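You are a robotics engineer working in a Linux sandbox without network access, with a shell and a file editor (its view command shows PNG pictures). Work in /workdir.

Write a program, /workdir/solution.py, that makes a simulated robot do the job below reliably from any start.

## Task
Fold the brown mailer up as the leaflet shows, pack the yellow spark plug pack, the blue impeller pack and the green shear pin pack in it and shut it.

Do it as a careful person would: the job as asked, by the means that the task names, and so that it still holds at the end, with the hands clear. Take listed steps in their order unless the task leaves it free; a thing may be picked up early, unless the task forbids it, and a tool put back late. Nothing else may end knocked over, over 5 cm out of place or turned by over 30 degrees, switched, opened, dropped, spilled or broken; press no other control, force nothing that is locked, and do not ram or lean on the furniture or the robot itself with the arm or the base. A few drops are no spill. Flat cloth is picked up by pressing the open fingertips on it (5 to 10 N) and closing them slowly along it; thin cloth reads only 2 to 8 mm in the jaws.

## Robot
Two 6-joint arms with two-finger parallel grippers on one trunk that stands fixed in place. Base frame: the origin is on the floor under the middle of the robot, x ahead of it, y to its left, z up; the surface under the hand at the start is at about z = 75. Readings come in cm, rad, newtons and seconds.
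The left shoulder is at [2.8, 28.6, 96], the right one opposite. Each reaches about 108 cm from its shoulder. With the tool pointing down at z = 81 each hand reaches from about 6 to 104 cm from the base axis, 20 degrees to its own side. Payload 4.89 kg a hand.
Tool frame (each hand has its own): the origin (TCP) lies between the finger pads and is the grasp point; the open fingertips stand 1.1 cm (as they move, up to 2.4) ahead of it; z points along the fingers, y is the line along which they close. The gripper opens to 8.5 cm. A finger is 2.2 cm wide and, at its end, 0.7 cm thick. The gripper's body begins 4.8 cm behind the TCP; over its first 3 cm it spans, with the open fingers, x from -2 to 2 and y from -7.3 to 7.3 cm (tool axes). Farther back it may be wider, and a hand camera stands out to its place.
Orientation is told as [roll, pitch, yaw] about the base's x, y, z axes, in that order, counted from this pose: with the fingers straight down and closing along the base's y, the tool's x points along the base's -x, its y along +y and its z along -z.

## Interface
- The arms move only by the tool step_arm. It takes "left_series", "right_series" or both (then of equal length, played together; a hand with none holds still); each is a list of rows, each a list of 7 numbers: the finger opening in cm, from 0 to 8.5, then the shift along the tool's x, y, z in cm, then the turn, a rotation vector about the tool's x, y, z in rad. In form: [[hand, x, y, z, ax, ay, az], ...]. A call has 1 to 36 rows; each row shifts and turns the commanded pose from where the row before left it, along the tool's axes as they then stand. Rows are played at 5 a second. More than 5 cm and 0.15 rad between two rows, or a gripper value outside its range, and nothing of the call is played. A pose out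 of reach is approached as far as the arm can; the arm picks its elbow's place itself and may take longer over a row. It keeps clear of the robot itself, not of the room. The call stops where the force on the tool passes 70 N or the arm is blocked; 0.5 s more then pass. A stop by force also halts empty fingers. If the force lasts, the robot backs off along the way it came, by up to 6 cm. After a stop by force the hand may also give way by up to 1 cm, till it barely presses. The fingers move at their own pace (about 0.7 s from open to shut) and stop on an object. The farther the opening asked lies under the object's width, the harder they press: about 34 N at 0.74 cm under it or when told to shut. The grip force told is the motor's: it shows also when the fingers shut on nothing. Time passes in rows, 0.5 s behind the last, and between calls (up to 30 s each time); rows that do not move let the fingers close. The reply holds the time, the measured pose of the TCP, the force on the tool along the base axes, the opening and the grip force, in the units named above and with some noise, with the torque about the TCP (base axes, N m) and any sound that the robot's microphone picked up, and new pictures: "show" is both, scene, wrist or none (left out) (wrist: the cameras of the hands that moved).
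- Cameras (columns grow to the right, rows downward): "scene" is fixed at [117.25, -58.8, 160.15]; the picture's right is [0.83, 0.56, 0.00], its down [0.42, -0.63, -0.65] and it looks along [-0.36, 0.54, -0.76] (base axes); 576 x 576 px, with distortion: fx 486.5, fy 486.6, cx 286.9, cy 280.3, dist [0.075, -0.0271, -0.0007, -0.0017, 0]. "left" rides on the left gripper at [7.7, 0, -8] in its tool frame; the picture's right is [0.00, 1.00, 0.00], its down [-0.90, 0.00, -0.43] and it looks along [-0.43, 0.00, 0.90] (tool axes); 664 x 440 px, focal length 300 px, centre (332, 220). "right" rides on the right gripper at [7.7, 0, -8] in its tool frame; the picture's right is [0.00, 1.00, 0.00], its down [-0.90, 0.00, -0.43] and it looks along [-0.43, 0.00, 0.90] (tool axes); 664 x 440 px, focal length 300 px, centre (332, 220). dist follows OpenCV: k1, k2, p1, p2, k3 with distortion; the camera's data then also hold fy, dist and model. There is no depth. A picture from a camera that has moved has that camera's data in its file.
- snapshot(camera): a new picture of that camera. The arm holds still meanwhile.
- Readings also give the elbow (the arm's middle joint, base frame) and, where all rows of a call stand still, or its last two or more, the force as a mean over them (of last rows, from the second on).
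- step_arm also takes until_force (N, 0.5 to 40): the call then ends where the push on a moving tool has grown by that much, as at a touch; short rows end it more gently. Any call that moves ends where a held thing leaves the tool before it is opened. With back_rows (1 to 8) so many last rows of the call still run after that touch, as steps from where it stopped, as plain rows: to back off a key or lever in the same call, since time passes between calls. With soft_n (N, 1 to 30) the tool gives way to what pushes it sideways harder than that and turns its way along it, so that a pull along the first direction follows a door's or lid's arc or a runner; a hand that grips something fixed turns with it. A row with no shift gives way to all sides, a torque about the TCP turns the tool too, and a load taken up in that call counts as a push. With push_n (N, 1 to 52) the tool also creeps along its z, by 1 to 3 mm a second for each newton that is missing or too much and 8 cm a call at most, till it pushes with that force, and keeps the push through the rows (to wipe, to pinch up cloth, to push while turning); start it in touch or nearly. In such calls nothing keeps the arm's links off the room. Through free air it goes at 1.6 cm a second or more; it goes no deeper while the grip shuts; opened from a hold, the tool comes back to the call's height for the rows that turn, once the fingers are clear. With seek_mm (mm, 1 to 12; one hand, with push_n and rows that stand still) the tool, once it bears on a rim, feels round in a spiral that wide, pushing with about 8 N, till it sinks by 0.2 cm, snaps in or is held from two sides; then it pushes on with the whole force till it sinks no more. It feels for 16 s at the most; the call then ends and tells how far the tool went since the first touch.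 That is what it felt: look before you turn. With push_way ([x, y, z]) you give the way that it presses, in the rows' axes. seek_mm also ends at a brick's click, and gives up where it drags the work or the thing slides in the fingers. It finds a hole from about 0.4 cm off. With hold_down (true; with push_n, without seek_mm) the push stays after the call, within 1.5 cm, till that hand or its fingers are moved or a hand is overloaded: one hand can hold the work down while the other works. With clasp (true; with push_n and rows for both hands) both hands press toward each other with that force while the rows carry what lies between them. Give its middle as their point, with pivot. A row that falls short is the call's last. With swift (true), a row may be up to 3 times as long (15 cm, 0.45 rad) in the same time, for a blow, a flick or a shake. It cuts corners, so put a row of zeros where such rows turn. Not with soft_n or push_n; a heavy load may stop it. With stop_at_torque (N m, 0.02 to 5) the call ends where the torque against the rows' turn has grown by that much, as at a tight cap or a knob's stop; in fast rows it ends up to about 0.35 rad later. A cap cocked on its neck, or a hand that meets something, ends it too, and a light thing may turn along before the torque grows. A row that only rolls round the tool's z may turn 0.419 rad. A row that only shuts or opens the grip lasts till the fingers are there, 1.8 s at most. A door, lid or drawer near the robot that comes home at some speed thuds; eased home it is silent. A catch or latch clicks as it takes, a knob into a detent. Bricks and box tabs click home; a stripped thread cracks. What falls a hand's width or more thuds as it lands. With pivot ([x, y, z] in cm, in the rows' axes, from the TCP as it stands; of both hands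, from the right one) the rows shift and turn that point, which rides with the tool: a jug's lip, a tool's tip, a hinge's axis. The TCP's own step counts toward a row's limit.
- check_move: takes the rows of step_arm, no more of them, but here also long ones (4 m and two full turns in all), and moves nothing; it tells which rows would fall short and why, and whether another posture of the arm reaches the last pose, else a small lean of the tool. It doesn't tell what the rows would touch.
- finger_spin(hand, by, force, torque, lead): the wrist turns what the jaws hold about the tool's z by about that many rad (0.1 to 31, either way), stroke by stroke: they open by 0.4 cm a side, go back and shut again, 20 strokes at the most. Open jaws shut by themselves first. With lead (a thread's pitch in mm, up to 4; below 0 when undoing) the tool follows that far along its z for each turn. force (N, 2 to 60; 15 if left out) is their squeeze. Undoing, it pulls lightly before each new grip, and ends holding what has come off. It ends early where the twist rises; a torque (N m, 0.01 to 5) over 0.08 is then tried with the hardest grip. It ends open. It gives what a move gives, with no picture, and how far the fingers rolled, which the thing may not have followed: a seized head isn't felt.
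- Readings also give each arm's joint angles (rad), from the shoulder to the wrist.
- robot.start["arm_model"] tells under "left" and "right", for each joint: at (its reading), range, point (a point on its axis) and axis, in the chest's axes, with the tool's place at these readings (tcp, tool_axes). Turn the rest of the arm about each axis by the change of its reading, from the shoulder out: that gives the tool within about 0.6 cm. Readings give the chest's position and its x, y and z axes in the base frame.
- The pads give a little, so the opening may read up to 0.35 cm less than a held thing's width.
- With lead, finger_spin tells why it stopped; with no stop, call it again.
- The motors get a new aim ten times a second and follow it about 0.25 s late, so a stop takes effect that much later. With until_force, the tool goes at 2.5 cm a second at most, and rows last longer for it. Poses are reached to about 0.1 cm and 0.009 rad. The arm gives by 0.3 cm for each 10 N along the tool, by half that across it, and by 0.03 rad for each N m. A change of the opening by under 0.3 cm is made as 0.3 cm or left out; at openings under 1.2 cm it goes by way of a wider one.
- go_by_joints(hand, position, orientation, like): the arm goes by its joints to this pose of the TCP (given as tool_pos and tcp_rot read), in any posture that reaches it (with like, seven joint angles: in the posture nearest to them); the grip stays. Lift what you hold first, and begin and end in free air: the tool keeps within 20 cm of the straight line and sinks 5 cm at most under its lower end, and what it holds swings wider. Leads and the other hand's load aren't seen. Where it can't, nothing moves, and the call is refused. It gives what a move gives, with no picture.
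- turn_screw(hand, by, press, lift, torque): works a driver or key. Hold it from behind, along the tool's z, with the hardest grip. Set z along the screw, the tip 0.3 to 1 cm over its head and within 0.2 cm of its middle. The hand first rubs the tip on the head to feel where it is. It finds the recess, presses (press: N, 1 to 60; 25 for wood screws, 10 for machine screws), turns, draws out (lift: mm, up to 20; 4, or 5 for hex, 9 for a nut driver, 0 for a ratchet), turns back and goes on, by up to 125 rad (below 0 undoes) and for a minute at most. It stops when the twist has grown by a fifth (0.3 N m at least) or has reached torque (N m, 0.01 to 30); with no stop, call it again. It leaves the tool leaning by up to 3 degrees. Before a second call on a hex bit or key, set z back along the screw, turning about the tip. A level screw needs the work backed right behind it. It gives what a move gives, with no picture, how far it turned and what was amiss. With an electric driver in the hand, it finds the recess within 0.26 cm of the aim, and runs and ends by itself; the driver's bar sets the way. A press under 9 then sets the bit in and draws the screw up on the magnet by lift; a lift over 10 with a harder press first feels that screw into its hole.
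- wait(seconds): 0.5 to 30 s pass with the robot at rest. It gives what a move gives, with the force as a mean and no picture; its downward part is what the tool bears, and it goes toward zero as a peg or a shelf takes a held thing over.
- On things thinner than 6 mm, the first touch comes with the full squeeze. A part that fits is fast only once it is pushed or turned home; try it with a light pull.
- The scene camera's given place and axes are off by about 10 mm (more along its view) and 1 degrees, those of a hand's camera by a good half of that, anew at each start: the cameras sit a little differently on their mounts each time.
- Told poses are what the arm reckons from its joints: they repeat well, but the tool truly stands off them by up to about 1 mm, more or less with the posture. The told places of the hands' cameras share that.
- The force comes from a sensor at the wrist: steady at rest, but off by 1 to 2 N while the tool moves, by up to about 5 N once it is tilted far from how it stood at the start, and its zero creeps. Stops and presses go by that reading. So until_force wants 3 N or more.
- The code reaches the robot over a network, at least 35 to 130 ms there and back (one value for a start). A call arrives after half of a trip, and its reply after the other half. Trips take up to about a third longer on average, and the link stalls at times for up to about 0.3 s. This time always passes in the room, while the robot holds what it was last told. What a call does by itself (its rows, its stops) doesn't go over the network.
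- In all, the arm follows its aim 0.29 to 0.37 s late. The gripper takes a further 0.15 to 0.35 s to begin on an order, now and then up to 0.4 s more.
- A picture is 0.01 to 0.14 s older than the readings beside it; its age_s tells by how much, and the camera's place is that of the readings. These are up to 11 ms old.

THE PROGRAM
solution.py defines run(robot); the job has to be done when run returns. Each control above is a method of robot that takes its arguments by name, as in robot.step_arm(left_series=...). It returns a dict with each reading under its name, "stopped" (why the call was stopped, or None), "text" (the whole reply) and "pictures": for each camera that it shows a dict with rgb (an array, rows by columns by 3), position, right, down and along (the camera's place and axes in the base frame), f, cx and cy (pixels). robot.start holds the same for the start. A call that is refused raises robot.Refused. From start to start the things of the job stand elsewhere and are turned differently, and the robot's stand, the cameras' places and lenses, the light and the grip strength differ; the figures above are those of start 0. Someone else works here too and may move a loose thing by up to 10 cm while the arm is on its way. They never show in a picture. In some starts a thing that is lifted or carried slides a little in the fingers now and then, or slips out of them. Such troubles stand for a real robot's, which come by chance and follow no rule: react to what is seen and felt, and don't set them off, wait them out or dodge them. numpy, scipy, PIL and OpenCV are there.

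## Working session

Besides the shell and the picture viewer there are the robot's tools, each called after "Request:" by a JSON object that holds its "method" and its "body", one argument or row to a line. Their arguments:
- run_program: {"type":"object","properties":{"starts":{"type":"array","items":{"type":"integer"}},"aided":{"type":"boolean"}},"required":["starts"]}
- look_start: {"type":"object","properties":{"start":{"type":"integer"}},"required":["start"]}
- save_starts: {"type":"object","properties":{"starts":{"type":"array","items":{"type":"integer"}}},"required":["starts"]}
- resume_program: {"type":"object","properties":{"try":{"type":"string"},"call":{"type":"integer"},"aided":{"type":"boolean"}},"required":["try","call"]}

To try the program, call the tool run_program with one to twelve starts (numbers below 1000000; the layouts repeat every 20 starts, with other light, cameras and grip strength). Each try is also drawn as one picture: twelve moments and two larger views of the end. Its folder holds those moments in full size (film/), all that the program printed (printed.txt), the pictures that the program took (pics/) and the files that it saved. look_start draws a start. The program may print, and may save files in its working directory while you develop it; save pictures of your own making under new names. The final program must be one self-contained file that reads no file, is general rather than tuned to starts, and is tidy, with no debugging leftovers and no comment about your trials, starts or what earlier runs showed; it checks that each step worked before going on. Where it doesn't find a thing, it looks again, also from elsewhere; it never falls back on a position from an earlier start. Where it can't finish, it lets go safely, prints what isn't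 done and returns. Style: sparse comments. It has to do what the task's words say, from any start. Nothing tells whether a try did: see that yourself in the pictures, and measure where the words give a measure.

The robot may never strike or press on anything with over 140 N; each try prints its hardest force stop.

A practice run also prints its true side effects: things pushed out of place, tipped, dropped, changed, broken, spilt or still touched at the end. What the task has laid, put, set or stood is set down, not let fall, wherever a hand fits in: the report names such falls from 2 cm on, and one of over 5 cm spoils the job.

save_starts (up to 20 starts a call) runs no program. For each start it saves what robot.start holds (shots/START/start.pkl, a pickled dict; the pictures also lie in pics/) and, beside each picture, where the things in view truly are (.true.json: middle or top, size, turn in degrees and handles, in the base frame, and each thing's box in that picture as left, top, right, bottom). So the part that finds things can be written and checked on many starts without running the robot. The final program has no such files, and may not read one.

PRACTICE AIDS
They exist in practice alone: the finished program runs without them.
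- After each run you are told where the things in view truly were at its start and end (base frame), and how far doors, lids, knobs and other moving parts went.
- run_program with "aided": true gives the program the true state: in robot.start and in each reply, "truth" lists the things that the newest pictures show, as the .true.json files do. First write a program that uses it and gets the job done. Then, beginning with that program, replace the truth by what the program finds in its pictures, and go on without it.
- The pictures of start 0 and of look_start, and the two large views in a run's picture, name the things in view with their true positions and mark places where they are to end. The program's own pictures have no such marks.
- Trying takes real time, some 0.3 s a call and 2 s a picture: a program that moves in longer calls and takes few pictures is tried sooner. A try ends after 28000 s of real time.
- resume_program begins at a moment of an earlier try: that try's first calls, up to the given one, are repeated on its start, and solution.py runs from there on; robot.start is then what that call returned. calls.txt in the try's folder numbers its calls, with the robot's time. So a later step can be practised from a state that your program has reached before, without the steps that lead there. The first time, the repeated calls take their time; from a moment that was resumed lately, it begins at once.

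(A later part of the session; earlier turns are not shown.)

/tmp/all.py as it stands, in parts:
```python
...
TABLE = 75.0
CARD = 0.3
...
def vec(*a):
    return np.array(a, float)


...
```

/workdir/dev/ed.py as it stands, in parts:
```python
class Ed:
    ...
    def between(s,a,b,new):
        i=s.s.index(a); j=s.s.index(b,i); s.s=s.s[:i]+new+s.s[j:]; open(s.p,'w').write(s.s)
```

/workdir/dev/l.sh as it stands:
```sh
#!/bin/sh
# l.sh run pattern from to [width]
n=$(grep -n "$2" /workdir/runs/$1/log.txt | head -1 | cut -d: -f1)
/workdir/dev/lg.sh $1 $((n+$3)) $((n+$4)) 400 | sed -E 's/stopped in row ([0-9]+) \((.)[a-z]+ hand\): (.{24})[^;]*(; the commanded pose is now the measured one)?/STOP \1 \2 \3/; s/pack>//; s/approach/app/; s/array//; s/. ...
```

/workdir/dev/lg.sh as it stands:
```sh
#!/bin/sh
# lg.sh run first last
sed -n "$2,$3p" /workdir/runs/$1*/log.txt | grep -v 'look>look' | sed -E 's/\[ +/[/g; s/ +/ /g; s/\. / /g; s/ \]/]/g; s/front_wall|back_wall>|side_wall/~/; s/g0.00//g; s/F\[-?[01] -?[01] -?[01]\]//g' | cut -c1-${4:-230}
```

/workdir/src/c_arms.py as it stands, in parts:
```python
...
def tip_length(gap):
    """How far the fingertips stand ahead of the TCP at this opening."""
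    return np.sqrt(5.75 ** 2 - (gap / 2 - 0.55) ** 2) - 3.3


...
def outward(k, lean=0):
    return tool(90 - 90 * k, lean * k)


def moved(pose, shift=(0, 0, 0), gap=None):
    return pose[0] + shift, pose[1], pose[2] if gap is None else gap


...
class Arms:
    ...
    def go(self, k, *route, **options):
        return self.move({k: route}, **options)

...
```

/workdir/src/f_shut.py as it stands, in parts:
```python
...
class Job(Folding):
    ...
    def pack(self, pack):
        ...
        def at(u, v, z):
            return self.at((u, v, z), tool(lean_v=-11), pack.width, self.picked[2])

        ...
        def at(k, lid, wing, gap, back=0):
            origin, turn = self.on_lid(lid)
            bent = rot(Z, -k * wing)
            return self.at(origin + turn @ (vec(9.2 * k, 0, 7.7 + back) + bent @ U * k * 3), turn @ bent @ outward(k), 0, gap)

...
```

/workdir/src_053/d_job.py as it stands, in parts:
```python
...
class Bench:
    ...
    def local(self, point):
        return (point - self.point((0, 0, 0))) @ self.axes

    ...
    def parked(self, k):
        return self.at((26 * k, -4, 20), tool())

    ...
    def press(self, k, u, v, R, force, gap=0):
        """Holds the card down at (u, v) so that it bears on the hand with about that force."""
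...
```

```bash
cd /workdir && dev/l.sh 064_start43 "== 6" 26 56 160 | grep -v withdraw
```

```text
186 371s app R[40.31 7.08 13.69]g5.35 | 
 spot 187 green [(0, 0.0), (0, 0.0), (0, 0.0), (0, 0.0), (0, 0.0)] None (([6.78, -0.92, 1.3]), -83, 0)
188 375s app R[24.04 -0 22.01] | 
 spot 189 green [(0, 0.0), (0, 0.0), (0, 0.0), (0, 0.0), (0, 0.0)] None (([6.78, -0.92, 1.3]), -83, 0)
190 378s app R[38.01 8.01 21.95] | 
 spot 191 green [(0, 0.0), (0, 0.0), (0, 0.0), (0, 0.0), (0, 0.0)] None (([6.78, -0.92, 1.3]), -83, 0)
192 380s app R[38.03 -9.97 21.95] | 
 spot 193 green [(0, 0.0), (0, 0.0), (0, 0.0), (0, 0.0), (0, 0.0)] None (([6.78, -0.92, 1.3]), -83, 0)
194 384s app R[4.02 -3.1 21.98] | 
 spot 195 green [(40, 0.71), (40, 0.71), (10, 0.22), (19, 0.33), (45, 0.76)] [-0.05 -0.04 0.01 2.08] (([6.78, -0.92, 1.3]), -83, 0)
196 386s app R[6.83 -1.06 13.15]F[0 1 2]g5.45 | 
 spot 197 green [(29, 0.52), (26, 0.47), (5, 0.11), (18, 0.32), (28, 0.51)] [0.24 0.07 0 1.75] (([6.78, -0.92, 1.3]), -83, 0)
198 388s app>drag R[6.69 -0.71 5.4] | 
199 392s app>drag R[6.72 -0.77 2.46]F[0 0 2] | STOP 14 r the force on the tool ch; the commanded pose now lies on the row's line, as far along as the tool got
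200 398s app>drag R[-3.02 0.31 4.33] | x=54.2 y=22.5 
201 399s app R[-3 0.38 13.01]g5.45 | 
 spot 202 green [(52, 0.84), (52, 0.84), (7, 0.15), (5, 0.1), (52, 0.84)] [0.09 0.16 -0.01 1.07] (([1.57, 0.16, 1.3]), -84, 0)
203 401s app R[1.38 0.28 12.99]g5.45 | RfrontE=90 
 spot 204 green [(50, 0.79), (51, 0.78), (8, 0.18), (41, 0.66), (50, 0.79)] [0.1 0.18 0.01 1.13] (([1.57, 0.16, 1.3]), -84, 0)
205 403s app>drag R[1.37 0.33 5.25] | 
206 407s app>drag R[1.39 0.28 2.44]F[0 0 2] | STOP 13 r the force on the tool ch; the commanded pose now lies on the row's line, as far along as the tool got
207 410s app>drag R[-3.03 0.38 4.47] | x=54.4 y=23.1 yaw=-91.1 
208 413s app R[-3.02 0.31 13.18]g5.45 | 
 spot 209 green [(49, 0.79), (49, 0.79), (5, 0.11), (8, 0.17), (49, 0.79)] [-0.02 0.09 0.02 1] (([1.17, 0.55, 1.3]), -84, 0)
210 415s app R[1.05 0.49 13.15]g5.45 | 
 spot 211 green [(48, 0.83), (44, 0.68), (38, 0.64), (9, 0.2), (45, 0.79)] [0.02 0.11 0.01 1.29] (([1.17, 0.55, 1.3]), -84, 0)
212 417s app>drag R[1.03 0.56 5.35]F[0 0 2] | 
213 420s app>drag R[1.06 0.54 2.45]F[0 0 2] | STOP 14 r the force on the tool ch; the commanded pose now lies on the row's line, as far along as the tool got
214 424s app>drag R[-2.95 0.29 4.41] | x=54.7 y=24.1 
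215 426s app R[-3.07 0.35 13.08]g5.40 | 
 spot 216 green [(51, 0.78), (51, 0.78), (10, 0.17), (7, 0.15), (52, 0.8)] [-0.05 0.09 0.02 1.73] (([0.17, 0.85, 1.3]), -84, 0)
```

```bash
cd /workdir && python3 - <<'EOF'
import sys; sys.path.insert(0,'dev'); from ed import Ed
e=Ed('d_job.py')
e("def press(self, k, u, v, R, force, gap=0):","def press(self, k, u, v, R, force, gap=0, level=CARD):")
e("height, force = CARD + 0.05 +","height, force = level + 0.05 +")
e("self.go(k, self.at((u, v, 9), R, gap), self.at((u, v, height + 0.9)","self.go(k, self.at((u, v, level + 8.7), R, gap), self.at((u, v, height + 0.9)")
e=Ed('f_shut.py')
e("lookouts = [(24, 0), (38, 8), (38, -10), (4, -3)]","lookouts = [(24, 0), (3, -3), (38, 8), (38, -10)]")
e("        if np.all(abs(self.local(middle)) < (10, 6, 1)):\n            way","        if self.is_inside(middle):\n            way")
e.between('        """Draws the pack along by','        state.update(x=state[','''        """Draws the pack along by the fingertips on its top; the other hand holds the box down if it lies in there."""
        state, R = self.packs[pack], self.arms.aim[1][1]
        middle = vec(state['x'], state['y'], TABLE + state['z'] + pack.height)
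        top = middle - R[:, 2] * tip_length(0), R, 0
        if self.is_inside(middle):
            self.press(-1, -9.2, 0, outward(-1, 45), (0, 0, 12), level=6.6)
        self.go(1, moved(top, Z * 6), 2, moved(top, Z * 3), 1)
        self.go(1, moved(top, -Z * 0.7), step=0.25, until_force=4)
        self.go(1, *[moved(self.arms.aim[1], by) for by in (-Z * 0.25, way - Z * 0.25, way + Z * 2)], step=0.5)
        if self.is_inside(middle):
            self.go(-1, moved(self.arms.aim[-1], Z * 3), self.parked(-1))
''')
e("        self.picked = moved(self.arms.aim[1], gap=squeeze)\n","        self.picked, self.packs[pack] = moved(self.arms.aim[1], gap=squeeze), None\n")
e=Ed('d_job.py')
e("level = CARD if np.all(abs(self.local(place)) < (10, 6, 1)) else","level = CARD if self.is_inside(place) else")
e("    def at(self, tips,","    def is_inside(self, point):\n        return np.all(abs(self.local(point)[:2]) < (10, 6))\n\n    def at(self, tips,")
EOF
./mk.sh dev/dbg.py dev/opt.py
```

```text
(no output)
```

Request:
{"method": "resume_program", "body": {
  "try": "054_start43",
  "call": 164,
  "aided": true
}}

```text
start 43: the program ran to its end; ended at 617 s after 171 calls; force stops 0; side effects: spares plug pack was dropped, not set down; spares impeller pack was dropped, not set down; yellow spark plug pack was let fall 8 cm into its place; blue impeller pack was let fall 5 cm into its place; picture: runs/065_start43/film.png
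truly, at the start (base frame, cm): brown mailer middle [52.9, 18.7, 75.1], turned -90.0 degrees; yellow spark plug pack middle [45.0, -23.7, 77.1], turned 94.0 degrees; brown mailer inside top [53.3, 18.7, 75.3], turned -90.0 degrees; blue impeller pack middle [51.9, -23.2, 77.2], turned 94.0 degrees; green shear pin pack middle [59.9, -22.6, 76.9], turned 94.0 degrees; spares board middle [53.4, -23.1, 75.4], turned 94.0 degrees; brown mailer left back ear middle [62.0, 31.5, 75.1], turned to 0.0 degrees (shut 90.0, open 0.0); brown mailer left lid wing middle [71.4, 30.3, 75.1], turned to 0.0 degrees (shut 90.0, open 0.0); brown mailer back wall middle [62.2, 18.7, 75.1], turned to -0.0 degrees (shut 90.0, open 0.0); brown mailer lid middle [71.4, 18.8, 75.1], turned to 0.0 degrees (shut 90.0, open 0.0); brown mailer left outer wall middle [52.8, 32.2, 75.1], turned to 0.0 degrees (shut 90.0, open 0.0); brown mailer tuck flap middle [80.1, 18.9, 75.1], turned to -0.0 degrees (shut 90.0, open 0.0); brown mailer left wall top middle [52.8, 35.7, 75.1], turned to 0.0 degrees (shut 90.0, open 0.0); brown mailer left inner wall middle [52.8, 39.1, 75.1], turned to 0.0 degrees (shut 90.0, open 0.0); brown mailer right lid wing middle [71.5, 7.3, 75.1], turned to 0.0 degrees (shut 90.0, open 0.0); brown mailer right back ear middle [62.2, 6.0, 75.1], turned to 0.0 degrees (shut 90.0, open 0.0)
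truly, at the end (base frame, cm): brown mailer middle [53.0, 17.9, 75.1], turned -91.0 degrees; yellow spark plug pack middle [52.7, 11.0, 76.5], turned -1.0 degrees; brown mailer inside top [53.4, 17.9, 75.3], turned -91.0 degrees; blue impeller pack middle [53.4, 17.1, 76.6], turned 0.0 degrees; green shear pin pack middle [53.1, 23.8, 76.3], turned 0.0 degrees; brown mailer right lid wing middle [59.2, 6.3, 87.5], turned to 0.1 degrees (shut 90.0, open 0.0); brown mailer right wall top middle [52.9, 7.9, 81.5], turned to 81.2 degrees (shut 90.0, open 0.0); brown mailer right outer wall middle [52.9, 7.6, 78.3], turned to 89.6 degrees (shut 90.0, open 0.0); brown mailer right inner wall middle [52.9, 8.3, 78.5], turned to 98.0 degrees (shut 90.0, open 0.0); brown mailer left lid wing middle [59.4, 29.4, 87.5], turned to -0.9 degrees (shut 90.0, open 0.0); brown mailer lid middle [59.3, 17.9, 87.4], turned to -0.3 degrees (shut 90.0, open 0.0); brown mailer tuck flap middle [59.4, 17.9, 96.2], turned to -0.8 degrees (shut 90.0, open 0.0); brown mailer left wall top middle [53.1, 28.0, 81.5], turned to 80.3 degrees (shut 90.0, open 0.0); brown mailer front wall middle [46.8, 18.0, 78.3], turned to 89.8 degrees (shut 90.0, open 0.0); brown mailer left outer wall middle [53.1, 28.3, 78.3], turned to 89.6 degrees (shut 90.0, open 0.0); brown mailer left inner wall middle [53.1, 27.6, 78.5], turned to 99.0 degrees (shut 90.0, open 0.0)
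truly, parts that move: brown mailer left back ear turns from 90 (shut) to 0 (open) degrees: 0 at the start, 0 to 89.5 on the way, 89.5 at the end; brown mailer left lid wing turns from 90 (shut) to 0 (open) degrees: 0 at the start, -1 to 0.9 on the way, -0.9 at the end; brown mailer back wall turns from 90 (shut) to 0 (open) degrees: -0 at the start, -0 to 89.5 on the way, 89.5 at the end; brown mailer lid turns from 90 (shut) to 0 (open) degrees: 0 at the start, -0.4 to 0.4 on the way, -0.3 at the end; brown mailer left outer wall turns from 90 (shut) to 0 (open) degrees: 0 at the start, 0 to 89.7 on the way, 89.6 at the end; brown mailer tuck flap turns from 90 (shut) to 0 (open) degrees: -0 at the start, -0.8 to -0 on the way, -0.8 at the end; brown mailer left wall top turns from 90 (shut) to 0 (open) degrees: 0 at the start, 0 to 80.3 on the way, 80.3 at the end; brown mailer left inner wall turns from 90 (shut) to 0 (open) degrees: 0 at the start, 0 to 99 on the way, 99 at the end
TROUBLE 6 177 dropped on purpose
TROUBLE 7 238 dropped on purpose
TROUBLE 8 297 dropped on purpose
end 9 616
```

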